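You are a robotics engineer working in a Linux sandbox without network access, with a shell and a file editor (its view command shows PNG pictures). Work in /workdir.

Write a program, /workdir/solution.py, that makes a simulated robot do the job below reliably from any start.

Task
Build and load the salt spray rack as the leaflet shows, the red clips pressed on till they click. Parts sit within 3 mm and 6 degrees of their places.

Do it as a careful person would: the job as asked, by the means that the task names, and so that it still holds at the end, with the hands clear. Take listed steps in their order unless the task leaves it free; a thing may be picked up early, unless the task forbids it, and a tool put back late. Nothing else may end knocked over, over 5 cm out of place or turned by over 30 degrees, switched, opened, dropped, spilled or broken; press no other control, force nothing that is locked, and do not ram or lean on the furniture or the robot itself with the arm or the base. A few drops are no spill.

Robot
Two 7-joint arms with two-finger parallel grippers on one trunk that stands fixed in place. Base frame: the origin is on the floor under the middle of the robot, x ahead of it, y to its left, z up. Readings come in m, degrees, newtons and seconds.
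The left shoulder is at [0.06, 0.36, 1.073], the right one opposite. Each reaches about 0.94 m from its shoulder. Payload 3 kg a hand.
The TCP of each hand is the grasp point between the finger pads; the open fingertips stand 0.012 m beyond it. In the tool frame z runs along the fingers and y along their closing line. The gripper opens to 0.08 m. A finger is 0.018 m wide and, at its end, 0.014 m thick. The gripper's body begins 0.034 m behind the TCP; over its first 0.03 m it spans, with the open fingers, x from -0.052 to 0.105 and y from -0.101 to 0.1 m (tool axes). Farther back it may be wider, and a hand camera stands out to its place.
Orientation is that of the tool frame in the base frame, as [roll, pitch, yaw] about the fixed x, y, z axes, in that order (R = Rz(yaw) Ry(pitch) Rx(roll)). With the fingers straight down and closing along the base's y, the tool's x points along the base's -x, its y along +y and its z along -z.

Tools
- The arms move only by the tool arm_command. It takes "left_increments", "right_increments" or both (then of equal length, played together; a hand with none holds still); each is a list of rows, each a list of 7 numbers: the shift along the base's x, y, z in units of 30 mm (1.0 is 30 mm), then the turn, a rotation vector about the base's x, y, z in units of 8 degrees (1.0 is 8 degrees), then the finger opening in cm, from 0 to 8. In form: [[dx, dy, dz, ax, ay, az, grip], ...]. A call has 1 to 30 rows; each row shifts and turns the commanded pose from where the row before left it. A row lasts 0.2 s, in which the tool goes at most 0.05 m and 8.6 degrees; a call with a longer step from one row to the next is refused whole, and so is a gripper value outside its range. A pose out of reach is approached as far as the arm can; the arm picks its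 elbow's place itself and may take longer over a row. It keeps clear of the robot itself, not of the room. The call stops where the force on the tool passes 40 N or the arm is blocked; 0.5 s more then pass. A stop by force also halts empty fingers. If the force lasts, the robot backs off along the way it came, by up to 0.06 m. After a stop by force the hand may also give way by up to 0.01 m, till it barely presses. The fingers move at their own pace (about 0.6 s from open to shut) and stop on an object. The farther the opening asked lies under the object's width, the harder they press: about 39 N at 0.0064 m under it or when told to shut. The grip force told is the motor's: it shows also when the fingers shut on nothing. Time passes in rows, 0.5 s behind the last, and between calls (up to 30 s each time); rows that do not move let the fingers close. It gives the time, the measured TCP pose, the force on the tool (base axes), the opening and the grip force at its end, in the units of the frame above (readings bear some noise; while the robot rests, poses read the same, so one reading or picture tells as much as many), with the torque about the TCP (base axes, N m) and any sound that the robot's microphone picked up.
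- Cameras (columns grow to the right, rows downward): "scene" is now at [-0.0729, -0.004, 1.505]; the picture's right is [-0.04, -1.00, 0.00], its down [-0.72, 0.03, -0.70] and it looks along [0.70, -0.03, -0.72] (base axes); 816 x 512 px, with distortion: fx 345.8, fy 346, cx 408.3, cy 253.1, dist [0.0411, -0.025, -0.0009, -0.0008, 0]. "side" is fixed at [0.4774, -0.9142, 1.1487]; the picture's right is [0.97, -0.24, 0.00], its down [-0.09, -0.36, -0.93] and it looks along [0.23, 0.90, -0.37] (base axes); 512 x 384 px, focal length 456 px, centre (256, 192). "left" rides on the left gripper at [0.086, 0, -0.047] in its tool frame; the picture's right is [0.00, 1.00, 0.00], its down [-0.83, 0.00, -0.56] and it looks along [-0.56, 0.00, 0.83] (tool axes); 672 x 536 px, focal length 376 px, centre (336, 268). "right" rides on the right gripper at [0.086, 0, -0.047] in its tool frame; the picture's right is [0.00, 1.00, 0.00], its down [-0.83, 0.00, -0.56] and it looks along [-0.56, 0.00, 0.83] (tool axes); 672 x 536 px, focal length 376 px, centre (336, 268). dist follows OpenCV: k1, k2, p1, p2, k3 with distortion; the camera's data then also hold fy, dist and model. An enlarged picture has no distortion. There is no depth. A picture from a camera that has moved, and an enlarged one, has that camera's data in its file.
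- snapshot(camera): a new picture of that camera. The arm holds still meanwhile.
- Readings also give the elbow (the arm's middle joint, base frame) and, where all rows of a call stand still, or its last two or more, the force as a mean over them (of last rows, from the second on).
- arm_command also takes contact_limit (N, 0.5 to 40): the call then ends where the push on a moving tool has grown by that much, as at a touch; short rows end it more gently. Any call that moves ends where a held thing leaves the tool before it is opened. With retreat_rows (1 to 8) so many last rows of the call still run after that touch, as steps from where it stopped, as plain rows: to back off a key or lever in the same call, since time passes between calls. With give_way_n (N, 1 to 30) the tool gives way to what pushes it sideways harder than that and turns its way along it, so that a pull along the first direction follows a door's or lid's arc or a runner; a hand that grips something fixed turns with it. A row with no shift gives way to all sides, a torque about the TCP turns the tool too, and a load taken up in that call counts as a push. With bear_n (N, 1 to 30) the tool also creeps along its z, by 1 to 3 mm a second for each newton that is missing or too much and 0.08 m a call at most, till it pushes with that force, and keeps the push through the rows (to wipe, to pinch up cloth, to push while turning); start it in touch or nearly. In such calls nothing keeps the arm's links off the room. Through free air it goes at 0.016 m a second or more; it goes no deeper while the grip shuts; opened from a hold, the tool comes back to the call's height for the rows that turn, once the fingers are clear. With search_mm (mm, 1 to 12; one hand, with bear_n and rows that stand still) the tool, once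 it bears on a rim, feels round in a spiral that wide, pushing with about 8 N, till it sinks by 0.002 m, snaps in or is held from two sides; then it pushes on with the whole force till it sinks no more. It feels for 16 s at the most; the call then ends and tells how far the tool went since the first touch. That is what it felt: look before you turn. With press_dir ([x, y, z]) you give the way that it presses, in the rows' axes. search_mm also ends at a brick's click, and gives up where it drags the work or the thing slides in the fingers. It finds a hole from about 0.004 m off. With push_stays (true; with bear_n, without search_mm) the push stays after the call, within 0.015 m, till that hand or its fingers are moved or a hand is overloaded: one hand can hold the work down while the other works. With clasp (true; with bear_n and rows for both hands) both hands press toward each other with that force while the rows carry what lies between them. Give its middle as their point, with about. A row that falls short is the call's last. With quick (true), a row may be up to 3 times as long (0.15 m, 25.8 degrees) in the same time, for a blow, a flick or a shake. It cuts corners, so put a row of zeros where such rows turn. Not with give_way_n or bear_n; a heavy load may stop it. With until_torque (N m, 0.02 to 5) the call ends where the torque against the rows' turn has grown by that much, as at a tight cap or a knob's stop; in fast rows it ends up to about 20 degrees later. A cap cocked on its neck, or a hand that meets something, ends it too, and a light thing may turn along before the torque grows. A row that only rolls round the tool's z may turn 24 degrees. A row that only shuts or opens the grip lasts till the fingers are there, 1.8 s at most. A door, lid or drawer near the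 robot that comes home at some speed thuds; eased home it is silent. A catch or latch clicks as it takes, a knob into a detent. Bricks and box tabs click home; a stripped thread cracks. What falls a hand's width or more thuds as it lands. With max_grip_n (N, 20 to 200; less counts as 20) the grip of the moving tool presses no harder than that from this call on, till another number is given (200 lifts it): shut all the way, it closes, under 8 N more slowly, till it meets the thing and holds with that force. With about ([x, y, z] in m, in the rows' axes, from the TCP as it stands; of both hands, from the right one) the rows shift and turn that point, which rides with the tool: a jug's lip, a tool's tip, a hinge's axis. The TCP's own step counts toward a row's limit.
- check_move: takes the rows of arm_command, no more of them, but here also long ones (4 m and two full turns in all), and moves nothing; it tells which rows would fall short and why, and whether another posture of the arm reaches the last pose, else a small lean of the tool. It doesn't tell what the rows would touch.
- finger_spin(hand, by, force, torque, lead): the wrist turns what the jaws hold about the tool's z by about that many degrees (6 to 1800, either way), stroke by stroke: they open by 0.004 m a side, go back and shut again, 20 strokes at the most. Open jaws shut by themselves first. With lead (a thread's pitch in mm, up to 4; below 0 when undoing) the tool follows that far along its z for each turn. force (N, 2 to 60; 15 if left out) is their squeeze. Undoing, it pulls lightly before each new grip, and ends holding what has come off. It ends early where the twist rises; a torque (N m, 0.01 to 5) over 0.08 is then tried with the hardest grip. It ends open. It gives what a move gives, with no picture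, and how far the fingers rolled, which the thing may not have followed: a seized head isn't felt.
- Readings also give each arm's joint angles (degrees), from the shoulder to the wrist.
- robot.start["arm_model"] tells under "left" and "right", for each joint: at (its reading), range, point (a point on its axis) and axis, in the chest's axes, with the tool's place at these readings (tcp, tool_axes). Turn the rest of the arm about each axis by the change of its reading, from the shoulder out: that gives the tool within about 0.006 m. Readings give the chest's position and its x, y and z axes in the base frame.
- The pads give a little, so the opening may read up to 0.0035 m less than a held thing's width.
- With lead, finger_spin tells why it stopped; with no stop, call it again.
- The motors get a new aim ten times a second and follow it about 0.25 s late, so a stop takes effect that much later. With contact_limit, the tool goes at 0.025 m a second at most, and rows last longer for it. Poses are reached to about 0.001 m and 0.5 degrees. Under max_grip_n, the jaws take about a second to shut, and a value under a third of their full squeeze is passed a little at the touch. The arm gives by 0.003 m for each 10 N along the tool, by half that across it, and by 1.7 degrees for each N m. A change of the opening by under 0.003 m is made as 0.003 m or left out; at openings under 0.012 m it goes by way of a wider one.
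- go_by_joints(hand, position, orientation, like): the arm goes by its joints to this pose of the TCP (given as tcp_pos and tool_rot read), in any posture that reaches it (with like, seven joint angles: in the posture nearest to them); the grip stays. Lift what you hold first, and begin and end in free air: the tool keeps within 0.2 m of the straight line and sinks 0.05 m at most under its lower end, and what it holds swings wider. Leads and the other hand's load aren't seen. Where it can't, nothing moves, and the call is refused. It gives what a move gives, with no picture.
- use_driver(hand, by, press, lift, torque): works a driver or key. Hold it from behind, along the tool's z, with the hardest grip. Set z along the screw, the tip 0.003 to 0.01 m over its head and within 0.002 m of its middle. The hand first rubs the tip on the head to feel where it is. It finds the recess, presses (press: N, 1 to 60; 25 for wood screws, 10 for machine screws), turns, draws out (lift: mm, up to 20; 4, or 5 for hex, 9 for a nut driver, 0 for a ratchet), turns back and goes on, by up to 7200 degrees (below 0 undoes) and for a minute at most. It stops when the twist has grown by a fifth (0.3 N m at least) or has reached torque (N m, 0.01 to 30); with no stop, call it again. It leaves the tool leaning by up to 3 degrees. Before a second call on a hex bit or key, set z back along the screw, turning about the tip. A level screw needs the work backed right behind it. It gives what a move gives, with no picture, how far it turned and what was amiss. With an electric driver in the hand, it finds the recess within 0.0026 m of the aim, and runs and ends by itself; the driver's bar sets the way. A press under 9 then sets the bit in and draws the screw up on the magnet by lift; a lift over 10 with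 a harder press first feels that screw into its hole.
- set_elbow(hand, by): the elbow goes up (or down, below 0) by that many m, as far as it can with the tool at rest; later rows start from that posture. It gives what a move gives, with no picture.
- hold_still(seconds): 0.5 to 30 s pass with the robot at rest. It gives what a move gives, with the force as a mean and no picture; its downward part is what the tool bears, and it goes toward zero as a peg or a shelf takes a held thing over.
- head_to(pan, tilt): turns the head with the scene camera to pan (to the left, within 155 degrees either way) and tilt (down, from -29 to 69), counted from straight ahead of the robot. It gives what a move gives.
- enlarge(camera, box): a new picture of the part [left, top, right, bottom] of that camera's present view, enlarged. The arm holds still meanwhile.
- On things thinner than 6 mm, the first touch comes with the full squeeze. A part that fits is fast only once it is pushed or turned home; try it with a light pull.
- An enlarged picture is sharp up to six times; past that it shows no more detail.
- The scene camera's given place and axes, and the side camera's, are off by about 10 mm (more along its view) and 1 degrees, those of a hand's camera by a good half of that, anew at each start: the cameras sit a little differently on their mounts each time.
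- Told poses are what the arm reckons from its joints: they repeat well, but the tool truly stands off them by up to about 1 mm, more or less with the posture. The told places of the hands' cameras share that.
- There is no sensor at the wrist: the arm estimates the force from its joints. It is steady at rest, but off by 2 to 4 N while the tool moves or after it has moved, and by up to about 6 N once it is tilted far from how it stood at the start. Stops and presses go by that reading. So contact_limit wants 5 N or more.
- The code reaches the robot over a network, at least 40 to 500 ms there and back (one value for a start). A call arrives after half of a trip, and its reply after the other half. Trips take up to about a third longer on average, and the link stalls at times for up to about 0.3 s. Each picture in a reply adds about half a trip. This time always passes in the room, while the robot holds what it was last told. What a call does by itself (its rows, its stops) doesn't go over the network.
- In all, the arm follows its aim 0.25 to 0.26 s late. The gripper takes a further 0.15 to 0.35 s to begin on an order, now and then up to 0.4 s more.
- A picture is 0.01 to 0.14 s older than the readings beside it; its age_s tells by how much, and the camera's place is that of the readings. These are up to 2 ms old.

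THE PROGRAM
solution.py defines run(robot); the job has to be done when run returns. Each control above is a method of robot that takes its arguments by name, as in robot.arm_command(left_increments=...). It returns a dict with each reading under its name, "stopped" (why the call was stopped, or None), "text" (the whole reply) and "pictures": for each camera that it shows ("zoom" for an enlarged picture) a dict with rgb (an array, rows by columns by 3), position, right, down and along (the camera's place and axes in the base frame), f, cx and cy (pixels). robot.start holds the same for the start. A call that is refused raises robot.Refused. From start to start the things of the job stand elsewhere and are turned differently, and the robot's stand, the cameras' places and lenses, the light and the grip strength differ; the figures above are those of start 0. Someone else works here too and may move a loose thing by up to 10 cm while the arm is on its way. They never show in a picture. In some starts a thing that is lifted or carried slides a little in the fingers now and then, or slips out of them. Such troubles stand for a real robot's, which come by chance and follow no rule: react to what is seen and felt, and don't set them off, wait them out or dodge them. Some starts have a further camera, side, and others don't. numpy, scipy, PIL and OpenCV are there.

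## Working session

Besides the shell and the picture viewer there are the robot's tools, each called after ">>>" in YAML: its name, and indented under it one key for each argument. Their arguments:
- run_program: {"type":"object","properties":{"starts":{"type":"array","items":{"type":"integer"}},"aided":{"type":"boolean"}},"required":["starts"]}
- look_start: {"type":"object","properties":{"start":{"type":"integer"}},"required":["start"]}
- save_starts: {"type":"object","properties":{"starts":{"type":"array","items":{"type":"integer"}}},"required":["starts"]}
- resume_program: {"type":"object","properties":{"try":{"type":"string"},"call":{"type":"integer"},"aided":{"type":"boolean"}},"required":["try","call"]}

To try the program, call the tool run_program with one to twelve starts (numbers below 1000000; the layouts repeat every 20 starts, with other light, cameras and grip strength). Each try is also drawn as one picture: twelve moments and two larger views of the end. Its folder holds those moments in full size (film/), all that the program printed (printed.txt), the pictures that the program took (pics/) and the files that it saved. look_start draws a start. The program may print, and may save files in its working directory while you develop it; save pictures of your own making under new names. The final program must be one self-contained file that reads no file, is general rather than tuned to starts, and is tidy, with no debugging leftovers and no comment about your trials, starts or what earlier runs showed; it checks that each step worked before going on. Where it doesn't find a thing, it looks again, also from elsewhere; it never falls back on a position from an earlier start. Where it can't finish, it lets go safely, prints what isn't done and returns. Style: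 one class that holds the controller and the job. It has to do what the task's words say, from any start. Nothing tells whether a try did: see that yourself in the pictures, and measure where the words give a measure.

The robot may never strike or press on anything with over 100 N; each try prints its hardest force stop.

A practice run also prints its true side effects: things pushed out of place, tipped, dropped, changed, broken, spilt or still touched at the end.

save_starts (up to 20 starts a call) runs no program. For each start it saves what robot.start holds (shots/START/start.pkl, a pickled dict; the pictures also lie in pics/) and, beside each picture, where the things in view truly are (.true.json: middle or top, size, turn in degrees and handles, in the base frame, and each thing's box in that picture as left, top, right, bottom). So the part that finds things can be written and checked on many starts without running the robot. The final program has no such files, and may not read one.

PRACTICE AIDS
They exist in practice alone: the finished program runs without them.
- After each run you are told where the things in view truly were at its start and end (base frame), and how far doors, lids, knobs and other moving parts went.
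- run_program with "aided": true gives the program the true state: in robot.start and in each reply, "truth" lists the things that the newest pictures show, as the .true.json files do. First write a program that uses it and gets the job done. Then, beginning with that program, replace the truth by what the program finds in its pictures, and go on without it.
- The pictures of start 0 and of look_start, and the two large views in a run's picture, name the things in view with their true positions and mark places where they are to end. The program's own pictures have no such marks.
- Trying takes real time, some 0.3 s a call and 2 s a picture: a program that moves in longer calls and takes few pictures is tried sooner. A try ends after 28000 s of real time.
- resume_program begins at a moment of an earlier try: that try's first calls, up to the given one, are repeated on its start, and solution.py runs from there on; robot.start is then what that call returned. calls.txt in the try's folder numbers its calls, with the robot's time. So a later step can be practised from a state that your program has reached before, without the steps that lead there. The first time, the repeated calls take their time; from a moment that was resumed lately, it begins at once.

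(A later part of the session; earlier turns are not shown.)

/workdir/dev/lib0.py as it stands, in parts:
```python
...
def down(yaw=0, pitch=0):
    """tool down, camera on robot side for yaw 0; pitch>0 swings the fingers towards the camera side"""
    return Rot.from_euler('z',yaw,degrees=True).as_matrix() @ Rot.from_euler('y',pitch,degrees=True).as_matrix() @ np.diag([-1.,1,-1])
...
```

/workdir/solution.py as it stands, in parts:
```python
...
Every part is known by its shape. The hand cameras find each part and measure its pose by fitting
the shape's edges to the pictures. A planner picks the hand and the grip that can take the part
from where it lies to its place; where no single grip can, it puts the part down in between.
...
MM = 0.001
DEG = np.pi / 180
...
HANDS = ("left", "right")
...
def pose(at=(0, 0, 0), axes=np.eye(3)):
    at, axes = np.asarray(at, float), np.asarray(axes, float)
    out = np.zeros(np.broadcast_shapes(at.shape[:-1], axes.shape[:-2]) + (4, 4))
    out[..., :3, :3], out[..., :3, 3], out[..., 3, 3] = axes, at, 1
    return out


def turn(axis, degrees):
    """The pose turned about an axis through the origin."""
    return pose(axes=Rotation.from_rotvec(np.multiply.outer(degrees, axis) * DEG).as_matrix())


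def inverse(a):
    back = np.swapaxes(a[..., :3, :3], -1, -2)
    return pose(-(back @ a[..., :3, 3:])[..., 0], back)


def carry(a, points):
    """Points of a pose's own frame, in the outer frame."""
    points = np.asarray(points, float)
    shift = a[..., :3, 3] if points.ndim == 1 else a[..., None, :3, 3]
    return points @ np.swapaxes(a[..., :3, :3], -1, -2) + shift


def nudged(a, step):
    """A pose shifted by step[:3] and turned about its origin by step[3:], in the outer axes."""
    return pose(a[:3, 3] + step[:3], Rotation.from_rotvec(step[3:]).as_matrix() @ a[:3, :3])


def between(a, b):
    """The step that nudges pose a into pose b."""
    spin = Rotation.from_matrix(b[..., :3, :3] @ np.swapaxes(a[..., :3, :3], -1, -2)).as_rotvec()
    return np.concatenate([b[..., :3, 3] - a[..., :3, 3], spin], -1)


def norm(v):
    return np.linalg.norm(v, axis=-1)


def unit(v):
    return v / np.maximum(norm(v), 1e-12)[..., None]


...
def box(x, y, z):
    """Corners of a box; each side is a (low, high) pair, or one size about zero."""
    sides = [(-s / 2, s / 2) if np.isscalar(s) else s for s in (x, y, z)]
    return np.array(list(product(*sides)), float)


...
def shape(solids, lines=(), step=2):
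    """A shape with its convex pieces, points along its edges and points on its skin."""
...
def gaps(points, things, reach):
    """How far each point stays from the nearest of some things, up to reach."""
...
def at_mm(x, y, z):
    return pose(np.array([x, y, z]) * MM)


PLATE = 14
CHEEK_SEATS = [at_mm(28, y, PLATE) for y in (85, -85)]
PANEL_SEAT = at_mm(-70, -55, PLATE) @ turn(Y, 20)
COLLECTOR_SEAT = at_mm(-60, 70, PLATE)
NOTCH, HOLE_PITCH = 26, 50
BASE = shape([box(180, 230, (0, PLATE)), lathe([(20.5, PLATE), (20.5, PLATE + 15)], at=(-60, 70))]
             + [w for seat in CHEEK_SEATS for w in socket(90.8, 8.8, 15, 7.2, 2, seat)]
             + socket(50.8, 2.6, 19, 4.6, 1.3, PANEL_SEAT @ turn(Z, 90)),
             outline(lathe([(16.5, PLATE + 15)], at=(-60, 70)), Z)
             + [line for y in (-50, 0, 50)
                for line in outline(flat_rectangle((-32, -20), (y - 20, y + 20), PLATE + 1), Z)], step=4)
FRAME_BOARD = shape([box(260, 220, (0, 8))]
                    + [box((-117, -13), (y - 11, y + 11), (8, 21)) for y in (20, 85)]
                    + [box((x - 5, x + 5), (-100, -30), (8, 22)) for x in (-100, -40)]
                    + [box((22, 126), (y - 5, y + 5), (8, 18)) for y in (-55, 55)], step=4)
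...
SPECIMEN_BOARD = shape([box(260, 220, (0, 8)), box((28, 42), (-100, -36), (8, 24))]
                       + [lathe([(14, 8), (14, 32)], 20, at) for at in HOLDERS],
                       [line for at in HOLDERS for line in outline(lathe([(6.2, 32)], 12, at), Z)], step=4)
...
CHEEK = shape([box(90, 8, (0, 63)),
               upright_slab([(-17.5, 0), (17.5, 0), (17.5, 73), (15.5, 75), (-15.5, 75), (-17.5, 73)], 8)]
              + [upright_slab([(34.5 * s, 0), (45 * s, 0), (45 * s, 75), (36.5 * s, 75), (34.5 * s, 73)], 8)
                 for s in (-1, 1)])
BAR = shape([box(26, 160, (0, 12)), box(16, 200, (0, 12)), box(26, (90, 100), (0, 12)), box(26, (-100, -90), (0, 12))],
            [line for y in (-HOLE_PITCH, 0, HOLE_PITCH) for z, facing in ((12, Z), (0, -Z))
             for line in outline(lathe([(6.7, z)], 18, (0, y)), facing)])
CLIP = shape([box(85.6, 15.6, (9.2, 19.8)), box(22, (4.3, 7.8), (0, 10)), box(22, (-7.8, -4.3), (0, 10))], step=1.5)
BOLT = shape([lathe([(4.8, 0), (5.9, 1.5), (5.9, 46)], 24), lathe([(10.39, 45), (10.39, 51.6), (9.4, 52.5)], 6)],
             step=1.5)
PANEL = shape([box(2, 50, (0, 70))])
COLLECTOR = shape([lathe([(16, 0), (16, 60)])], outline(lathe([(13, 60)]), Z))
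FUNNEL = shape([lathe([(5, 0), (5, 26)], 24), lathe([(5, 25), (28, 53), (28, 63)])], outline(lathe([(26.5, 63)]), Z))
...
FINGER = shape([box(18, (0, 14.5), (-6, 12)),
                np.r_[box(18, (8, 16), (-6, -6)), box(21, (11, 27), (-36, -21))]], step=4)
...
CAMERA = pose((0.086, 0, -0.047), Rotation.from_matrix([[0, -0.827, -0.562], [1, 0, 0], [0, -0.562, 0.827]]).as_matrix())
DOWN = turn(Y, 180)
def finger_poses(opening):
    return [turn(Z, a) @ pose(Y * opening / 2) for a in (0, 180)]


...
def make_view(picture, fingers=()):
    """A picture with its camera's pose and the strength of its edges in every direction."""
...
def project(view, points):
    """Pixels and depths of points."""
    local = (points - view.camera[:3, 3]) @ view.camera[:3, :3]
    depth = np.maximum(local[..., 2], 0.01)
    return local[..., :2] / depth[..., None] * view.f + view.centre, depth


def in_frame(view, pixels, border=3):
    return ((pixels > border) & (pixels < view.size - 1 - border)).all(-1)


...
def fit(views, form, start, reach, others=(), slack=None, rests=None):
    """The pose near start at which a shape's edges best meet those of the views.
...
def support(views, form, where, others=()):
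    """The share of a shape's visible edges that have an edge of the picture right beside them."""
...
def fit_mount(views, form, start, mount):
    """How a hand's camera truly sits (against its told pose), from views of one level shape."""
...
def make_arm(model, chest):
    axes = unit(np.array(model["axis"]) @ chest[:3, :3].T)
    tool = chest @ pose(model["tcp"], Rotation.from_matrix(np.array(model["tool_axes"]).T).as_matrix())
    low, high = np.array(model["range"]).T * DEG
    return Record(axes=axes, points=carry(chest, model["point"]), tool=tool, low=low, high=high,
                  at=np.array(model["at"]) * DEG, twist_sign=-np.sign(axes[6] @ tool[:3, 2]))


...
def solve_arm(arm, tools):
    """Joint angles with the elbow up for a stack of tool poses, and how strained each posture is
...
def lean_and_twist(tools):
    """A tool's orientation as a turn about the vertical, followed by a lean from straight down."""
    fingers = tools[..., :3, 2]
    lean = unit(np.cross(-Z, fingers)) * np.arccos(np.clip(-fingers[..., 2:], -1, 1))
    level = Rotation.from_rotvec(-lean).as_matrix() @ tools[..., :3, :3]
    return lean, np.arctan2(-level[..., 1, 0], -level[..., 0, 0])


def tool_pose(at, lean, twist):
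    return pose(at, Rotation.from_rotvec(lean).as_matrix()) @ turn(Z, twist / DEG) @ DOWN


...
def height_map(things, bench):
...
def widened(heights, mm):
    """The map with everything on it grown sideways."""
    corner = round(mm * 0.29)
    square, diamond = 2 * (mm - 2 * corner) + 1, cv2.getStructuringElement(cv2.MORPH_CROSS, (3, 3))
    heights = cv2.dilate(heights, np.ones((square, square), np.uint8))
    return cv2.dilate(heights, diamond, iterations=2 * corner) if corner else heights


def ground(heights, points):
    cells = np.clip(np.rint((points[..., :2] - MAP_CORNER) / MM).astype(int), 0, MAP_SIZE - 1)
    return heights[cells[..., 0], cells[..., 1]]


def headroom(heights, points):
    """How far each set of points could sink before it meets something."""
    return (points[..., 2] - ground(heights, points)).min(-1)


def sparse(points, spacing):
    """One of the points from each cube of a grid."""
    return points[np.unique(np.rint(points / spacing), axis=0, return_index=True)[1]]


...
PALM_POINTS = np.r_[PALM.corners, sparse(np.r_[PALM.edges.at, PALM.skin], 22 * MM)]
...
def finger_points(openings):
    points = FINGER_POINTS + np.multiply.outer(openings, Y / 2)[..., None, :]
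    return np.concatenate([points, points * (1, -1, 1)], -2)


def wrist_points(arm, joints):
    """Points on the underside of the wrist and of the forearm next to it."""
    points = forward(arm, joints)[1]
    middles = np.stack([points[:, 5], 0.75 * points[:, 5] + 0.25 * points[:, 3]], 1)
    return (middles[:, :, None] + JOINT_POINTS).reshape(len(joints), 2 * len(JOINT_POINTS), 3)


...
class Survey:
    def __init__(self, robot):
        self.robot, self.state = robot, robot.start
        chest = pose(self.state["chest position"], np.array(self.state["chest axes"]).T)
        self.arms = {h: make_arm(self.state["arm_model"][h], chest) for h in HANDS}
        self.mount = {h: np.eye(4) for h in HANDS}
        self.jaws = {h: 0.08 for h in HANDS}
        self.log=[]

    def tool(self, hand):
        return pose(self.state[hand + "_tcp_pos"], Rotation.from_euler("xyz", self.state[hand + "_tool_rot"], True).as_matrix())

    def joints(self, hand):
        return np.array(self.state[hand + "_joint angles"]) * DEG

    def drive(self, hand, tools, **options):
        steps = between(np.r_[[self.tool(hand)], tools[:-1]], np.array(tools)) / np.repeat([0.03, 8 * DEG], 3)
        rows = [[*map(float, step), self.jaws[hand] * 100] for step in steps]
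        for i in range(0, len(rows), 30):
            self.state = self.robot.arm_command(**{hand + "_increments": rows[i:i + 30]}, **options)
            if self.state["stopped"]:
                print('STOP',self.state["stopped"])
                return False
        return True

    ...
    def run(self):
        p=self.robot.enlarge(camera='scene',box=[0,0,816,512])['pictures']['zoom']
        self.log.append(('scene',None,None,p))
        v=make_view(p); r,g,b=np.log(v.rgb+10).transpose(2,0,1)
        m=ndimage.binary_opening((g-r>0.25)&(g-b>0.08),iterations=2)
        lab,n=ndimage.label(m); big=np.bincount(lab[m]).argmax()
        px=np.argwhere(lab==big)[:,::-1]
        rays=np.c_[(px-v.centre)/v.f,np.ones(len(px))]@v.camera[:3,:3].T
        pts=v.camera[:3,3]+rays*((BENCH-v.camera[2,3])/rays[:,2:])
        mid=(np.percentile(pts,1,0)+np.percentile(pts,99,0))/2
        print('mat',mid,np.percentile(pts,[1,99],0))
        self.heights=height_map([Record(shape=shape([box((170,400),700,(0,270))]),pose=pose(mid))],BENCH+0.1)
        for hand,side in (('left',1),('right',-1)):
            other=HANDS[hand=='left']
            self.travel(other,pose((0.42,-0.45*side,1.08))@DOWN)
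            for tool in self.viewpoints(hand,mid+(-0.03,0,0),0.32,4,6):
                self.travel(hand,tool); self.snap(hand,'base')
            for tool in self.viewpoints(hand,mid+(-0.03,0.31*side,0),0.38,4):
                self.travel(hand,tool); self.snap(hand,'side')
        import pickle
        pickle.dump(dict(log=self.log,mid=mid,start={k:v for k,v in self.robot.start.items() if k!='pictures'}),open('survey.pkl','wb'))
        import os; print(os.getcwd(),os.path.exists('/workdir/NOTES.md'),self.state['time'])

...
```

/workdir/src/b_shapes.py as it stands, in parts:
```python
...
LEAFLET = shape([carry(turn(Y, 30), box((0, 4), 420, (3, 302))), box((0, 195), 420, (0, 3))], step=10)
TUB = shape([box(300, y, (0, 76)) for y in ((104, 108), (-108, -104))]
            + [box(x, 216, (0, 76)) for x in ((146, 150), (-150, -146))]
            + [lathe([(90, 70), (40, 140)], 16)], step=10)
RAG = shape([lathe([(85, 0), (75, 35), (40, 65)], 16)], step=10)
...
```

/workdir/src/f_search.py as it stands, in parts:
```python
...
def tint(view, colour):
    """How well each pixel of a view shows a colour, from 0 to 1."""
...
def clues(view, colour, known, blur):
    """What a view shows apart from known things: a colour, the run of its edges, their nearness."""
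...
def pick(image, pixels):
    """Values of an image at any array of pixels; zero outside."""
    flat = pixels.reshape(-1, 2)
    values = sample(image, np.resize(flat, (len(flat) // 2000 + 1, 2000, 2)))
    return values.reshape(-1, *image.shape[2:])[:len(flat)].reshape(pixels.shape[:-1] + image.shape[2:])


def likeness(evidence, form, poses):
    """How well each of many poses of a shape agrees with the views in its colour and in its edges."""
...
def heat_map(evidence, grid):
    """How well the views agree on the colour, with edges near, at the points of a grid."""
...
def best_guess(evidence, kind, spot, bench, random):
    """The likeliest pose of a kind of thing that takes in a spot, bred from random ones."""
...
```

View /workdir/tmp/a.png

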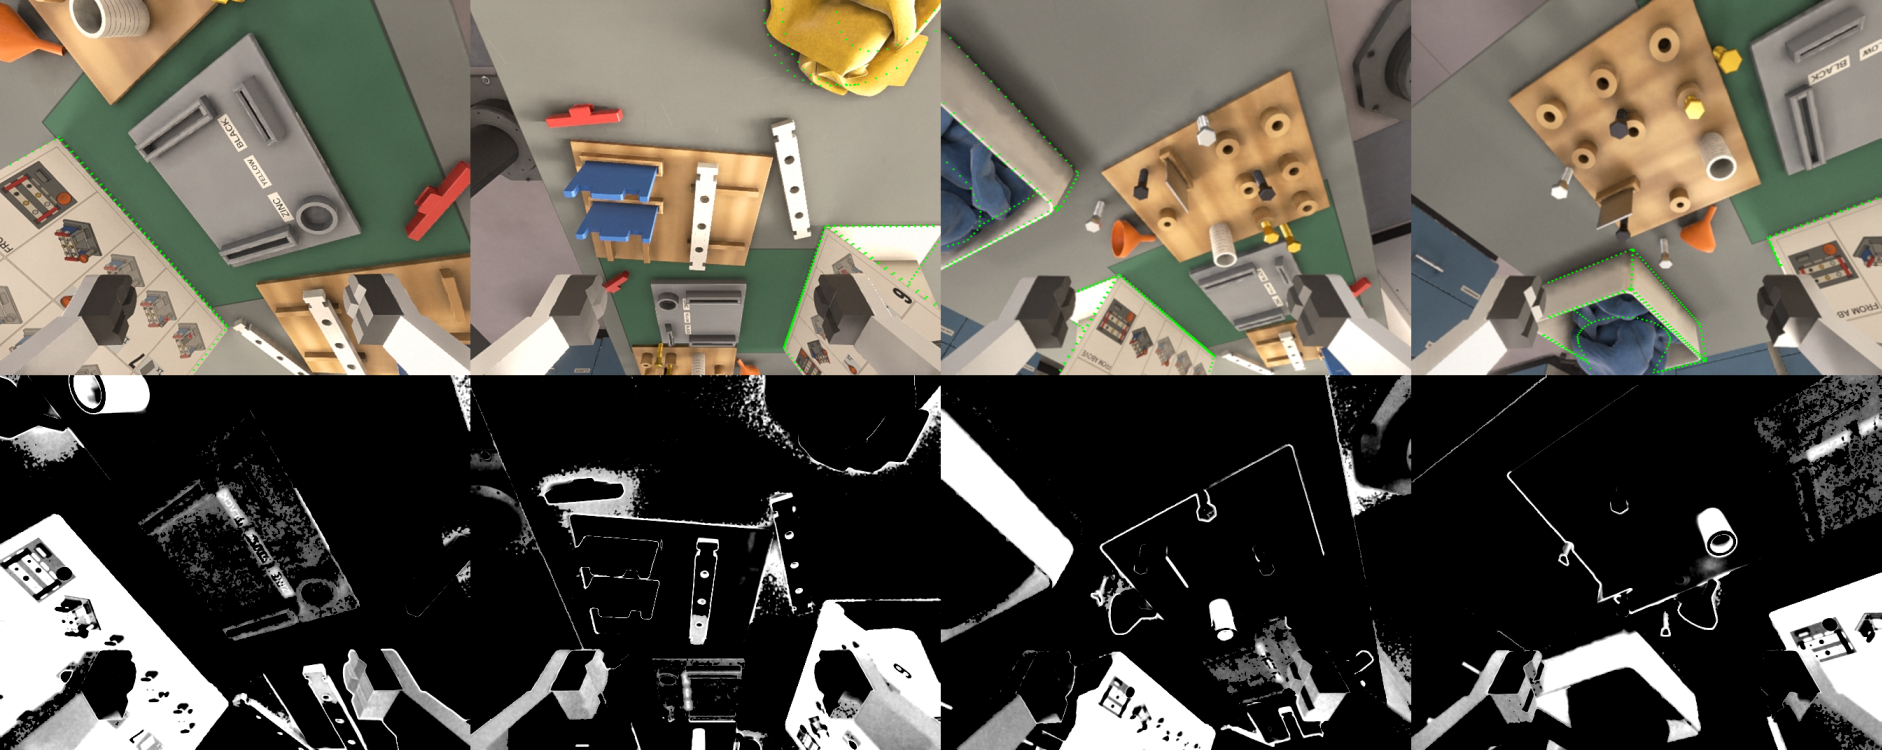

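```bash
cd /workdir && cat > src/g_kinds.py <<'E'


# ---------------------------------------------------------------------------------------------
# Kinds of things: how they look, how they can lie, how they can be held, and where they belong
# ---------------------------------------------------------------------------------------------

PAD = pose(3 * MM * Z)
UPRIGHT = np.eye(4)[None]


def pinches(closing, toward, width, spots, leans, cost=0):
    """Grips that close along one axis of a part and come from another, leaning by some degrees.
    The pads' foremost corner gets to one of the spots. Each is a tool pose, a width and a cost."""
    square = pose(axes=np.array([np.cross(closing, toward), closing, toward]).T)
    return [(pose((np.array(spot) - toward * 9 * (np.cos(lean * DEG) + abs(np.sin(lean * DEG)))) * MM)
             @ square @ turn(Y, lean) @ inverse(PAD), width * MM, cost) for spot in spots for lean in leans]


def half_turns(height):
    return np.r_[UPRIGHT, at_mm(0, 0, height / 2) @ turn(np.eye(3), 180) @ at_mm(0, 0, -height / 2)]


def fixture(name, form, colour, blocks_view=True):
    return Record(name=name, shape=form, colour=colour, count=1, rests=UPRIGHT, fixture=True, blocks_view=blocks_view)


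def part(name, form, colour, count, twins, grips, rests, depth, drop=1.5, gives=()):
    """twins: the turns that leave it looking the same. rests: the ways it can lie, each with the
    cost of putting it down so. depth: how far it goes into its seat. drop: how far it may slide
    down there by itself. gives: turns by which a grip may be askew, as the part yields to it."""
    tools, widths, costs = map(np.array, zip(*grips))
    return Record(name=name, shape=form, colour=colour, count=count, fixture=False, blocks_view=True,
                  twins=twins, grips=Record(tools=tools, widths=widths, costs=costs),
                  rests=np.array([r for r, _ in rests]), rest_costs=[c for _, c in rests],
                  depth=depth * MM, drop=drop * MM, gives=np.array([np.zeros(3), *gives]))


def bolt(finish, colour):
    on_shank = [grip for a in range(0, 60, 10) for grip in pinches(
        turn(Z, a)[:3, 1], -Z, 11.8, [(0, 0, 19)], [*range(-85, -20, 10), *range(25, 90, 10)], 2)]
    return part(finish + " bolt", BOLT, colour, 2, turn(Z, np.arange(0, 360, 60)),
                pinches(Y, -Z, 18, [(0, 0, 42)], range(-50, 51, 5)) + on_shank,
                [(np.eye(4), 3), (turn(X, 86), 3), (np.eye(4), np.inf), (turn(X, 180), np.inf)], 45, drop=30)


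TENS = range(-60, 61, 10)
TWOFOLD, ROUND = turn(Z, [0, 180]), turn(Z, np.arange(0, 360, 15))

RACK_BASE = fixture("base", BASE, "grey", blocks_view=False)
FIXTURES = [fixture("frame board", FRAME_BOARD, "wood", blocks_view=False),
            fixture("specimen board", SPECIMEN_BOARD, "wood", blocks_view=False),
            fixture("leaflet", LEAFLET, "cream"), fixture("tub", TUB, "cream"), fixture("rag", RAG, "yellow")]

CHEEKS = part("cheek", CHEEK, "blue", 2, TWOFOLD,
              pinches(Y, -Z, 8, [(0, 0, 46)], TENS) + pinches(Y, -Z, 8, [(-30, 0, 40), (30, 0, 40)], TENS, 1),
              [(np.eye(4), 3), (turn(X, 90), np.inf)], 17)
BARS = part("bar", BAR, "white", 2, half_turns(12),
            [grip for y in (0, -25, 25, -45, 45, -62, 62)
             for grip in pinches(X, -Z, 26, [(0, y, 1.5)], TENS, (y / 45) ** 2)],
            [(np.eye(4), 0), (turn(Y, 90), np.inf)], 12, drop=4,
            gives=[Y * a for a in (-4, 4, -8, 8, -12, 12, -17, 17)] + [Z * a for a in (-15, 15, -30, 30, -45, 45)])
CLIPS = part("clip", CLIP, "red", 2, TWOFOLD,
             pinches(Y, -Z, 15.6, [(0, 0, 4)], range(-60, 61, 5)) + pinches(Y, Z, 15.6, [(0, 0, 18.3)], TENS)
             + pinches(Y, -Z, 15.6, [(-27, 0, 10.5), (27, 0, 10.5)], TENS, 3)
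             + pinches(Y, Z, 15.6, [(-27, 0, 18.3), (27, 0, 18.3)], TENS)
             + [grip for closing in (Z, -Z)
                for grip in pinches(closing, Y, 10.6, [(-27, 6.3, 14.5), (27, 6.3, 14.5)], TENS)],
             [(np.eye(4), 1), (turn(X, 90), 0), (turn(X, 180), 0), (turn(Y, 90), 2)], 9.2)
ZINC, YELLOW, BLACK = bolt("zinc", "grey"), bolt("yellow", "yellow"), bolt("black", "black")
PANELS = part("panel", PANEL, "mirror", 1, half_turns(70), pinches(Y, -Z, 50, [(0, 0, 47)], TENS),
              [(np.eye(4), np.inf), (turn(Y, 90), np.inf)], 20.5)
COLLECTORS = part("collector", COLLECTOR, "cream", 1, ROUND, pinches(Y, -Z, 32, [(0, 0, 37)], range(-90, 91, 10)),
                  [(np.eye(4), 0), (turn(X, 90), 4)], 15)
FUNNELS = part("funnel", FUNNEL, "orange", 1, ROUND, pinches(Y, -Z, 56, [(0, 0, 47)], range(-80, 81, 10)),
               [(np.eye(4), 4), (turn(X, 67), 2), (turn(X, 180), np.inf)], 34.7)
PARTS = [CHEEKS, BARS, CLIPS, FUNNELS, COLLECTORS, YELLOW, BLACK, PANELS, ZINC]

# The leaflet's steps: for each, the kinds of part and their seats on the base.
BAR_SEATS = [at_mm(28 + x, 0, PLATE + 63) for x in (NOTCH, -NOTCH)]
STEPS = [[(CHEEKS, seat) for seat in CHEEK_SEATS[::-1]],
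         [(BARS, seat) for seat in BAR_SEATS],
         [(CLIPS, seat @ at_mm(0, 0, 75 - 9.2)) for seat in CHEEK_SEATS[::-1]],
         [(kind, seat @ at_mm(0, y * HOLE_PITCH, 12 - 45))
          for seat in BAR_SEATS for kind, y in ((ZINC, 1), (YELLOW, 0), (BLACK, -1))],
         [(PANELS, PANEL_SEAT)],
         [(COLLECTORS, COLLECTOR_SEAT)],
         [(FUNNELS, COLLECTOR_SEAT @ at_mm(0, 0, 60 - 34.7))]]
PANEL_HOME = at_mm(35, -68, 8)
E
cat > src/h_plan.py <<'E'


# ---------------------------------------------------------------------------------------------
# Planning: which hand and which grip take a part from where it lies to its seat
# ---------------------------------------------------------------------------------------------

FINGER_GAP = 4 * MM
REGRIP_COST = 6


def make_room(things, bench):
    heights = height_map(things, bench)
    return Record(tight=widened(heights, 2), loose=widened(heights, 7), wide=widened(heights, 22))


def ways(kind, grips):
    """Every way to put a hand on a part for some grips, as arrays by twin, give and grip."""
    pads = pose((grips.tools @ PAD)[:, :3, 3])
    askew = pads @ turn(kind.gives, 1)[:, None] @ inverse(pads) @ grips.tools
    _, roll, yaw = np.abs(kind.gives.T[:, :, None]) * DEG
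    openings = grips.widths / np.cos(yaw) + 0.025 * np.tan(yaw) + 0.012 * np.sin(roll) + 2 * FINGER_GAP
    costs = grips.costs + (roll / (6 * DEG)) ** 2 + np.where(yaw > 0, 8 + yaw / (5 * DEG), 0)
    tools = kind.twins[:, None, None] @ askew
    return Record(tools=tools, openings=np.broadcast_to(openings, tools.shape[:3]),
                  costs=np.broadcast_to(costs, tools.shape[:3]))


def lift_needed(room, tools, openings):
    """How much higher the hand has to be to keep clear of things, and to keep well clear."""
    fingers, palm = carry(tools, finger_points(openings)), carry(tools, PALM_POINTS)
    return (np.maximum(1 * MM - headroom(room.tight, fingers), 4 * MM - headroom(room.loose, palm)),
            np.maximum(-headroom(room.loose, fingers), 10 * MM - headroom(room.wide, palm)))


def rate(arm, room, kind, options, places, lift):
    """The cost of each way to hold a part at each of some places (infinite where the hand has no
    room or no reach), and by how much, up to lift, the hand must stay higher for it. The places
    differ only by a shift and a turn about the vertical."""
    shape_ = options.costs.shape
    tools, openings, costs = options.tools.reshape(-1, 4, 4), options.openings.ravel(), options.costs.ravel()
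    lean = np.arccos(np.clip(-(places[0] @ tools)[:, 2, 2], -1, 1)) / DEG
    usable = np.flatnonzero((lean < 68) & np.isfinite(costs))
    alone = pose((0.8, 0, 0), places[0][:3, :3])
    own = make_room([Record(shape=kind.shape, pose=alone)], -1)
    usable = usable[lift_needed(own, alone @ tools[usable], openings[usable])[0] <= 0]

    place, way = (a.ravel() for a in np.meshgrid(np.arange(len(places)), usable, indexing="ij"))
    near = norm(carry(places[place] @ tools[way], -0.207 * Z) - arm.points[0]) < 0.81
    place, way = place[near], way[near]
    at = places[place] @ tools[way]
    needed, wanted = lift_needed(room, at, openings[way])
    place, way, at, needed, wanted = (a[needed <= lift] for a in (place, way, at, needed.clip(0), wanted))
    out, lifts = np.full((len(places), len(tools)), np.inf), np.zeros((len(places), len(tools)))
    if len(at):
        joints, strain = solve_arm(arm, pose(np.outer(needed, Z)) @ at)
        spare = headroom(room.wide, wrist_points(arm, joints))
        out[place, way] = costs[way] + strain + (lean[way] / 35) ** 2 + 1.5 * needed / max(lift, MM) \
            + 1.5 * (wanted > needed + 2 * MM) + np.where(spare > 5 * MM, 2 * np.exp(-spare.clip(0) / 0.02), np.inf)
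        lifts[place, way] = needed
    return out.reshape(-1, *shape_), lifts.reshape(-1, *shape_)


def only(options, gives):
    """The same ways, with all but some gives ruled out."""
    return Record(tools=options.tools, openings=options.openings, costs=np.where(gives[:, None], options.costs, np.inf))


def rate_taking(arm, room, thing, options):
    """The cost of each way to take a part. One that swings the part round needs room for that."""
    kind = thing.kind
    costs, lifts = (a[0] for a in rate(arm, room, kind, options, thing.pose[None], 4 * MM))
    for index in zip(*np.nonzero(np.isfinite(costs) & (kind.gives[:, 2] != 0)[:, None])):
        pivot = thing.pose @ kind.twins[index[0]] @ pose((kind.grips.tools[index[2]] @ PAD)[:3, 3])
        swept = pivot @ turn(kind.gives[index[1]], np.linspace(0.25, 1, 4)) @ inverse(pivot) @ thing.pose
        points = carry(swept, kind.shape.skin[:150])
        blocked = ground(room.tight, points) - points[..., 2]
        costs[index] += 60 * (blocked > 1.5 * MM).mean(1).max() + (np.inf if blocked.max() > 12 * MM else 0)
    return costs, lifts


def rate_seating(arm, room, kind, options, seat):
    return (a[0] for a in rate(arm, room, kind, only(options, kind.gives[:, 2] == 0), seat[None], kind.drop))


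def rate_parking(arm, room, kind, options, places):
    return rate(arm, room, kind, only(options, ~kind.gives.any(1)), places, 0.5 * MM)[0]


def parking_lots(kind, room, base):
    """Free places on the mat in front of the base to put a part down, in groups that lie alike."""
    form, lots = kind.shape, []
    spots = carry(base, np.array(list(product((-175, -150, -125), range(-140, 141, 35), [0]))) * MM)
    yaws = np.arange(0, 360, 30)
    for rest, cost in zip(kind.rests, kind.rest_costs):
        lying = rest @ pose(-(form.low + form.high) / 2)
        lying[2, 3] -= carry(lying, form.corners)[:, 2].min()
        alike = (np.abs((lying @ kind.twins)[:, 2, :3] - lying[2, :3]).max(1) < 0.01).sum()
        places = pose(spots)[None] @ turn(Z, yaws[yaws < 360 / alike])[:, None] @ base @ pose(-base[:3, 3] @ base[:3, :3]) @ lying
        points = carry(places, form.corners if len(form.corners) > 40 else form.edges.at)
        free = (ground(room.wide, points).max(-1) < base[2, 3] + MM) \
            & (carry(inverse(base), points)[..., 0].min(-1) > -0.2)
        chosen = [row[ok][np.unique(np.linspace(0, ok.sum() - 1, 4).astype(int))] for row, ok in zip(places, free) if ok.any()]
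        if chosen and np.isfinite(cost):
            lots.append(Record(places=np.concatenate(chosen), cost=cost + REGRIP_COST))
    return lots


def by_grip(costs):
    return costs.min((-3, -2))


def plan_move(arms, things, base, thing, seat):
    """The cheapest way to start a part toward its seat, putting it down on the way if need be.
    Without a seat, the cheapest way to put it aside. Returns None if there is none."""
    kind, options = thing.kind, ways(thing.kind, thing.kind.grips)
    room = make_room([t for t in things if t is not thing], base[2, 3])
    taking = {hand: rate_taking(arms[hand], room, thing, options) for hand in HANDS}
    onward = {hand: np.full(len(kind.grips.costs), np.inf) if seat is None
              else by_grip(next(rate_seating(arms[hand], room, kind, options, seat))) for hand in HANDS}
    lots = []
    if min((by_grip(taking[hand][0]) + onward[hand]).min() for hand in HANDS) > 2 * REGRIP_COST:
        lots = parking_lots(kind, room, base)
        for lot in lots:
            lot.holds = {hand: by_grip(rate_parking(arms[hand], room, kind, options, lot.places)) for hand in HANDS}
        for _ in range(3):
            for lot in lots:
                lot.onward = lot.cost + np.min([(lot.holds[hand] + onward[hand]).min(1) for hand in HANDS], 0) \
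                    if seat is not None else np.full(len(lot.places), lot.cost)
            for lot, hand in product(lots, HANDS):
                onward[hand] = np.minimum(onward[hand], (lot.holds[hand] + lot.onward[:, None]).min(0))
    totals = {hand: taking[hand][0] + onward[hand] for hand in HANDS}
    hand = min(HANDS, key=lambda h: totals[h].min())
    best = np.unravel_index(totals[hand].argmin(), totals[hand].shape)
    if np.isinf(totals[hand][best]):
        return None
    return Record(thing=thing, hand=hand, cost=totals[hand][best], lots=lots, opening=options.openings[best],
                  tool=options.tools[best], lift=taking[hand][1][best], width=kind.grips.widths[best[2]],
                  give=kind.gives[best[1]], twin=kind.twins[best[0]], grip=kind.grips.tools[best[2]])
E
cat > src/k_robot.py <<'E'


# ---------------------------------------------------------------------------------------------
# The controller and the job
# ---------------------------------------------------------------------------------------------

BENCH_HEIGHT = 0.74
WIDE_OPEN = 0.08
ROW_UNITS = np.repeat([0.03, 8 * DEG], 3)


class Stuck(Exception):
    """The job cannot go on."""


class RackBuilder:
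    def __init__(self, robot):
        self.robot, self.state = robot, robot.start
        chest = pose(self.state["chest position"], np.array(self.state["chest axes"]).T)
        self.arms = {hand: make_arm(self.state["arm_model"][hand], chest) for hand in HANDS}
        self.cameras = {hand: Record(mount=np.eye(4), grey=np.full(3, 150.0)) for hand in HANDS}
        self.jaws = {hand: WIDE_OPEN for hand in HANDS}
        self.random = np.random.default_rng(0)
        self.things, self.base, self.held, self.working = [], None, None, None
        self.bench = BENCH_HEIGHT

    # -- Readings and motion --------------------------------------------------------------------

    def tool(self, hand):
        axes = Rotation.from_euler("xyz", self.state[hand + "_tool_rot"], degrees=True).as_matrix()
        return pose(self.state[hand + "_tcp_pos"], axes)

    def joints(self, hand):
        return np.array(self.state[hand + "_joint angles"]) * DEG

    def drive(self, hand, tools, **options):
        """Takes a hand through some poses, one a row. Tells whether nothing stopped it."""
        tools = np.array(tools)
        for first in range(0, len(tools), 30):
            chunk = tools[first:first + 30]
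            steps = between(np.r_[[self.tool(hand)], chunk[:-1]], chunk) / ROW_UNITS
            steps /= np.maximum(1, np.maximum(norm(steps[:, :3]) / 1.6, norm(steps[:, 3:]) / 1.05))[:, None]
            rows = [[*map(float, step), 100 * float(self.jaws[hand])] for step in steps]
            self.state = self.robot.arm_command(**{hand + "_increments": rows}, **options)
            if self.state["stopped"]:
                return False
        return True

    def line(self, start, goal, step):
        """Poses along a straight line, a step apart at most."""
        way = between(start, goal)
        count = int(max(norm(way[:3]) / step, norm(way[3:]) / (7.5 * DEG))) + 1
        return [nudged(start, way * (i + 1) / count) for i in range(count)]

    def twist_to(self, hand, tools, joints):
        """The turn about the vertical that gets a hand to some poses within its last joint's range."""
        change = lean_and_twist(tools)[1] - lean_and_twist(self.tool(hand))[1]
        by_joint = self.arms[hand].twist_sign * (joints[..., 6] - self.joints(hand)[6])
        return change + 2 * np.pi * np.round((by_joint - change) / (2 * np.pi))

    def hand_points(self, hand):
        """Points of a hand and of what it holds, in its tool frame."""
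        points = np.r_[PALM_POINTS, finger_points(self.state[hand + "_opening"]), finger_points(self.jaws[hand])]
        if self.held and self.held.hand == hand:
            points = np.r_[points, carry(self.held.in_hand, sparse(self.held.thing.shape.edges.at, 8 * MM))]
        return points

    def obstacles(self):
        return [t for t in self.things if not (self.held and t is self.held.thing)]

    def travel(self, hand, goal):
        """Takes a hand straight up, across over all that stands on the bench, and straight down."""
        self.take_turn(hand)
        arm, start, points = self.arms[hand], self.tool(hand), self.hand_points(hand)
        heights = np.maximum(widened(height_map(self.obstacles(), self.bench), 25), self.bench + 0.06)
        (lean, twist), end_lean = lean_and_twist(start), lean_and_twist(goal)[0]
        change = self.twist_to(hand, goal, solve_arm(arm, goal[None])[0][0])
        shift = goal[:3, 3] - start[:3, 3]
        count = int(max(norm(shift) / 0.03, (abs(change) + norm(end_lean - lean)) / (8 * DEG))) + 2
        t = np.linspace(0, 1, count + 1)[:, None]
        routes = []
        for pull in (0, 0.03, 0.07, 0.12, 0.2):
            at = start[:3, 3] + t * shift
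            at += pull * np.sin(np.pi * t) * unit((arm.points[0] - at) * (1, 1, 0))
            route = tool_pose(at, lean + t * (end_lean - lean), twist + t[:, 0] * change)
            floor = at[:, 2] + 0.025 - headroom(heights, carry(route, points))
            floor = ndimage.maximum_filter1d(np.maximum(floor, at[:, 2]), 3)
            route[:, 2, 3] = (floor - 0.015 * np.abs(np.subtract.outer(*[np.arange(count + 1)] * 2))).max(1)
            routes.append((np.isinf(solve_arm(arm, route[1:-1])[1]).sum(), route))
            if not routes[-1][0]:
                break
        corners = [start, *min(routes, key=lambda r: r[0])[1], goal]
        rows = [p for a, b in zip(corners, corners[1:]) if norm(between(a, b)) > MM for p in self.line(a, b, 0.04)]
        return self.drive(hand, rows + [goal])

    def take_turn(self, hand):
        """Sends the other hand to its side before this one works."""
        if self.working != hand:
            self.working = other = HANDS[hand == "left"]
            self.withdraw(other)
            self.working = hand

    def withdraw(self, hand):
        shoulder = self.arms[hand].points[0]
        rest = pose(shoulder + (0.36, 0.25 * shoulder[1], 0)) @ turn(Z, -60) @ DOWN
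        if norm(between(self.tool(hand), rest)[:3]) > 0.02:
            self.travel(hand, rest)

    # -- Looking --------------------------------------------------------------------------------

    def look(self, hand, points=None):
        """A view through a hand's camera, enlarged on some points if any are given."""
        tool, camera = self.tool(hand), self.cameras[hand]
        if points is None:
            picture = self.robot.snapshot(camera=hand)["pictures"][hand]
        else:
            first = self.robot.start["pictures"][hand]
            size = np.array(first["rgb"].shape[1::-1])
            lens = Record(camera=tool @ CAMERA @ camera.mount, f=first["f"], centre=size / 2)
            pixels = project(lens, points)[0].clip(0, size)
            half = size / 2 * np.clip(((np.ptp(pixels, axis=0) + 50) / size).max(), 0.3, 1)
            middle = np.clip((pixels.min(0) + pixels.max(0)) / 2, half, size - half)
            frame = np.r_[middle - half, middle + half].round().astype(int).tolist()
            picture = self.robot.enlarge(camera=hand, box=frame)["pictures"]["zoom"]
        fingers = [Record(shape=FINGER, pose=tool @ p) for p in finger_poses(self.state[hand + "_opening"])]
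        return make_view(picture, fingers, camera.mount, camera.grey)

    def viewpoints(self, hand, aim, distance, count, twist_apart=0):
        """Tool poses that show a point from well spread directions, in a handy order."""
        around, slope, roll = np.array(list(product(range(0, 360, 30), (8, 22, 36), range(0, 360, 30)))).T
        around = around + self.random.uniform(0, 30)
        eyes = pose(aim) @ turn(Z, around) @ turn(Y, slope) @ turn(Z, roll) @ pose(Z * distance) @ DOWN
        tools = eyes @ inverse(CAMERA)
        joints, cost = solve_arm(self.arms[hand], tools)
        twist = self.twist_to(hand, tools, joints) / DEG
        cost = cost + (norm(lean_and_twist(tools)[0]) / (35 * DEG)) ** 2 + np.abs(twist) / 150
        heights = widened(height_map(self.obstacles(), self.bench + 0.06), 25)
        cost[headroom(heights, carry(tools, self.hand_points(hand))) < 0.02] = np.inf
        chosen = []
        while len(chosen) < count and np.isfinite(cost.min()):
            chosen.append(cost.argmin())
            apart = norm(eyes[:, :3, 2] - eyes[chosen[-1], :3, 2]) / DEG
            cost = cost + 8 * np.exp(-(apart / 28) ** 2) + twist_apart * np.exp(-((twist - twist[chosen[-1]]) / 60) ** 2)
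        chosen.sort(key=lambda i: twist[i])
        return tools[chosen[::-1] if chosen and abs(twist[chosen[-1]]) < abs(twist[chosen[0]]) else chosen]

    def look_around(self, hand, aim, distance, count, points=None, twist_apart=0):
        views = []
        self.jaws[hand] = WIDE_OPEN
        for tool in self.viewpoints(hand, aim, distance, count, twist_apart):
            self.travel(hand, tool)
            views.append(self.look(hand, points))
        return views

    def find_mat(self):
        """Roughly where the green mat lies, from the head's camera."""
        height, width = self.robot.start["pictures"]["scene"]["rgb"].shape[:2]
        for pan in (None, 0, 40, -40):
            if pan is not None:
                self.state = self.robot.head_to(pan=pan, tilt=45)
            picture = self.robot.enlarge(camera="scene", box=[0, 0, width, height])["pictures"]["zoom"]
            view = make_view(picture, grey=np.median(picture["rgb"].reshape(-1, 3), 0))
            pixels = np.argwhere(ndimage.binary_opening(tint(view, "green") > 0.5, iterations=2))[:, ::-1]
            rays = np.c_[(pixels - view.centre) / view.f, np.ones(len(pixels))] @ view.camera[:3, :3].T
            points = view.camera[:3, 3] + rays * (self.bench - view.camera[2, 3]) / rays[:, 2:].clip(max=-0.1)
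            if len(points) > 300:
                points = points[norm(points - np.median(points, 0)) < 0.4]
                return np.percentile(points, (1, 99), 0).mean(0)
        raise Stuck("the mat is not in sight")

    def calibrate(self, hand, aim):
        """Views the base from all round, to learn its pose and how the hand's camera truly sits."""
        camera = self.cameras[hand]
        for _ in range(3):
            views = self.look_around(hand, aim, 0.32, 4, twist_apart=6)
            guess = best_guess([clues(v, "grey", [], 4) for v in views], RACK_BASE, aim, self.bench, self.random)
            mount, where = fit_mount(views, BASE, guess, np.eye(4))
            if support(views, BASE, where) > 0.5:
                plate = carry(where, box((10, 70), 100, (PLATE, PLATE)) * MM)
                camera.mount = mount
                camera.grey = np.median(np.concatenate([pick(v.rgb, project(v, plate)[0]) for v in views]), 0)
                for view in views:
                    view.grey = camera.grey
                return where, views
        raise Stuck("the base is not in sight")

    def view_side(self, hand):
        return self.look_around(hand, carry(self.base.pose, (-0.03, 0.31 if hand == "left" else -0.31, 0)), 0.38, 4)

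    def survey(self):
        """Finds the base, calibrates both cameras on it, and finds all that stands around it."""
        aim, views = self.find_mat(), []
        unseen = [Record(shape=shape([b]), pose=pose(aim)) for b in (box((170, 450), 700, (0, 270)), box(600, 1200, (0, 80)))]
        self.things = list(unseen)
        for hand in HANDS:
            where, near = self.calibrate(hand, aim)
            self.base = Record(kind=RACK_BASE, shape=BASE, pose=where, seat=None)
            aim, self.bench = where[:3, 3], where[2, 3]
            views += near + self.view_side(hand)
        self.things = [self.base]
        for kind in FIXTURES + PARTS:
            self.find(kind, views)
        return views

    def of_kind(self, kind):
        return [t for t in self.things if t.kind is kind]

    def find(self, kind, views, likely=()):
        """Searches some views for the things of a kind that are not known yet."""
        wanted, found = kind.count - len(self.of_kind(kind)), []
        for score, where in self.candidates(kind, views, list(likely)) if wanted > 0 else ():
            found.append((score, where))
            if score > 1.2:
                self.admit(kind, where)
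                if len(self.of_kind(kind)) == kind.count:
                    return
        for score, where in sorted(found, key=lambda f: -f[0]):
            if score > 1 and len(self.of_kind(kind)) < kind.count:
                self.admit(kind, where)

    def admit(self, kind, where):
        """Notes a new thing, unless a known part already fills that room."""
        parts = [t for t in self.things if not t.kind.fixture]
        if (gaps(carry(where, kind.shape.skin), parts, 2 * MM) < MM).mean() < 0.3:
            self.things.append(Record(kind=kind, shape=kind.shape, pose=where, seat=None))

    def candidates(self, kind, views, likely):
        """Yields scored poses for a kind of thing: first some likely ones, then from the pictures."""
        form = kind.shape
        evidence = [clues(v, kind.colour, [t for t in self.things if t.kind.blocks_view], 4 if kind.fixture else 1)
                    for v in views]
        if kind is PANELS:
            likely += [t.pose @ PANEL_HOME for t in self.things if t.shape is SPECIMEN_BOARD]
        step = 0.012 if kind.fixture else 0.006
        grid = carry(self.base.pose, np.moveaxis(np.mgrid[-0.33:0.27:step, -0.66:0.66:step, 0.006:0.1:1.4 * step], 0, -1))
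        heat = heat_map(evidence, grid)
        for _ in range(len(likely) + (3 if kind.fixture else 10)):
            if likely:
                guess = likely.pop(0)
                spot = guess[:3, 3]
            else:
                while heat.max() > 0.005:
                    spot = grid.reshape(-1, 3)[heat.argmax()]
                    known = gaps(spot, self.things, 0.01) < 3 * MM
                    heat[norm((grid - spot) * (1, 1, known)) < (0.012 if known else 0.1 if kind.fixture else 0.022)] = 0
                    if not known:
                        break
                else:
                    return
                guess = None
            near = [c for c in evidence if kind.fixture
                    or in_frame(c.view, project(c.view, spot)[0]) and norm(c.view.camera[:3, 3] - spot) < 0.55]
            if guess is None:
                guess = best_guess(near, kind, spot, self.bench, self.random)
            if kind.fixture:
                where = fit(views, form, guess, 8 * MM, slack=LEVEL * 0.03 + 1e-4)[0]
                yield sum(likeness(near, form, where[None]))[0] * 1.15 - 0.2 * (not kind.blocks_view), where
            else:
                where, share = fit([c.view for c in near], form, guess, 3 * MM, self.things)
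                yield share + min(likeness(near, form, where[None])[0][0], 0.5), where
E
cat > dev/build.py <<'E'
import sys,glob
src=''.join(open(f).read() for f in sorted(glob.glob('/workdir/src/*.py')))
for t in sys.argv[1:]: src+='\n\n'+open(f'/workdir/dev/{t}.py').read()
open('/workdir/solution.py','w').write(src)
E
cat > dev/tail_survey.py <<'E'
import pickle, time
class Dev(RackBuilder):
    def look(self,hand,points=None):
        v=super().look(hand,points); v.hand=hand; return v
    def find(self,*a,**k): pass
def run(robot):
    pics=[]
    snap=robot.snapshot
    class W:
        start=robot.start; Refused=robot.Refused
        def __getattr__(s,n): return getattr(robot,n)
        def snapshot(s,camera):
            r=snap(camera=camera); pics.append(r['pictures'][camera]); return r
    b=Dev(W()); views=b.survey()
    pickle.dump(dict(pics=pics,hands=[v.hand for v in views],fingers=[[f.pose for f in v.fingers] for v in views],cams={h:vars(c) for h,c in b.cameras.items()},base=b.base.pose,start={k:v for k,v in robot.start.items() if k!='pictures'}),open('survey.pkl','wb'))
    print(len(pics),np.round(b.base.pose[:3,3],4),b.state['time'])
E
python dev/build.py tail_survey && python -c "import solution"
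```

```text
(no output)
```

>>> run_program:
  starts: [0,1]

```text
start 0: the program ran to its end; ended at 77 s after 35 calls; force stops 0; side effects: none; picture: runs/007_start0/film.png
truly, at the start (base frame, m): rack cheek middle [0.638, 0.307, 0.785], turned -96.0 degrees; hanger bar middle [0.738, 0.211, 0.764], turned -96.0 degrees; rack cheek middle [0.631, 0.243, 0.785], turned -96.0 degrees; hanger bar middle [0.796, 0.204, 0.764], turned -96.0 degrees; zinc sample bolt middle [0.768, -0.295, 0.774], turned -30.0 degrees; zinc sample bolt middle [0.614, -0.454, 0.748], turned -28.0 degrees; passivated sample bolt middle [0.622, -0.22, 0.774], turned -70.0 degrees; passivated sample bolt middle [0.712, -0.19, 0.766], turned -168.0 degrees; oxide sample bolt middle [0.666, -0.277, 0.774], turned -150.0 degrees; oxide sample bolt middle [0.863, -0.39, 0.766], turned 131.0 degrees; fog collector middle [0.735, -0.24, 0.778], turned -90.0 degrees; fog funnel middle [0.579, -0.4, 0.779], turned 87.0 degrees; reference panel middle [0.735, -0.378, 0.783], turned -90.0 degrees; locking clip middle [0.888, 0.232, 0.748], turned 79.0 degrees; locking clip middle [0.663, 0.131, 0.756], turned -5.0 degrees; frame board middle [0.694, 0.216, 0.751], turned -96.0 degrees
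truly, at the end (base frame, m): rack cheek middle [0.638, 0.307, 0.785], turned -96.0 degrees; hanger bar middle [0.738, 0.211, 0.764], turned -96.0 degrees; rack cheek middle [0.631, 0.243, 0.785], turned -96.0 degrees; hanger bar middle [0.796, 0.204, 0.764], turned -96.0 degrees; zinc sample bolt middle [0.768, -0.295, 0.774], turned -30.0 degrees; zinc sample bolt middle [0.614, -0.454, 0.748], turned -28.0 degrees; passivated sample bolt middle [0.622, -0.22, 0.774], turned -70.0 degrees; passivated sample bolt middle [0.712, -0.19, 0.766], turned -168.0 degrees; oxide sample bolt middle [0.666, -0.277, 0.774], turned -150.0 degrees; oxide sample bolt middle [0.863, -0.39, 0.766], turned 131.0 degrees; fog collector middle [0.735, -0.24, 0.778], turned -90.0 degrees; fog funnel middle [0.579, -0.4, 0.779], turned 87.0 degrees; reference panel middle [0.735, -0.378, 0.783], turned -90.0 degrees; locking clip middle [0.888, 0.232, 0.748], turned 79.0 degrees; locking clip middle [0.663, 0.131, 0.756], turned -5.0 degrees; specimen board middle [0.7, -0.31, 0.756], turned -90.0 degrees
16 [ 0.7409 -0.049   0.7392] 76.2

start 1: the program ran to its end; ended at 71 s after 35 calls; force stops 0; side effects: none; picture: runs/007_start1/film.png
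truly, at the start (base frame, m): rack cheek middle [0.695, 0.272, 0.785], turned -95.0 degrees; hanger bar middle [0.797, 0.178, 0.764], turned -95.0 degrees; rack cheek middle [0.689, 0.207, 0.785], turned -95.0 degrees; hanger bar middle [0.927, 0.231, 0.746], turned 109.0 degrees; zinc sample bolt middle [0.919, -0.424, 0.766], turned 91.0 degrees; zinc sample bolt middle [0.727, -0.469, 0.774], turned -15.0 degrees; passivated sample bolt middle [0.693, -0.244, 0.766], turned 44.0 degrees; passivated sample bolt middle [0.715, -0.29, 0.774], turned -90.0 degrees; oxide sample bolt middle [0.696, -0.365, 0.774], turned 5.0 degrees; oxide sample bolt middle [0.827, -0.443, 0.774], turned 20.0 degrees; fog collector middle [0.785, -0.29, 0.778], turned -90.0 degrees; fog funnel middle [0.905, -0.347, 0.757], turned -20.0 degrees; reference panel middle [0.785, -0.428, 0.783], turned -90.0 degrees; locking clip middle [0.659, 0.337, 0.748], turned -85.0 degrees; locking clip middle [0.629, 0.004, 0.748], turned 132.0 degrees; specimen board middle [0.75, -0.36, 0.756], turned -90.0 degrees
truly, at the end (base frame, m): rack cheek middle [0.695, 0.272, 0.785], turned -95.0 degrees; hanger bar middle [0.797, 0.178, 0.764], turned -95.0 degrees; rack cheek middle [0.689, 0.207, 0.785], turned -95.0 degrees; hanger bar middle [0.927, 0.231, 0.746], turned 109.0 degrees; zinc sample bolt middle [0.919, -0.424, 0.766], turned 91.0 degrees; zinc sample bolt middle [0.727, -0.469, 0.774], turned -15.0 degrees; passivated sample bolt middle [0.693, -0.244, 0.766], turned 44.0 degrees; passivated sample bolt middle [0.715, -0.29, 0.774], turned -90.0 degrees; oxide sample bolt middle [0.696, -0.365, 0.774], turned 5.0 degrees; oxide sample bolt middle [0.827, -0.443, 0.774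], turned 20.0 degrees; fog collector middle [0.785, -0.29, 0.778], turned -90.0 degrees; fog funnel middle [0.905, -0.347, 0.757], turned -20.0 degrees; reference panel middle [0.785, -0.428, 0.783], turned -90.0 degrees; locking clip middle [0.659, 0.337, 0.748], turned -85.0 degrees; locking clip middle [0.629, 0.004, 0.748], turned 132.0 degrees; specimen board middle [0.75, -0.36, 0.756], turned -90.0 degrees
16 [ 0.7895 -0.0994  0.7377] 71.1
```

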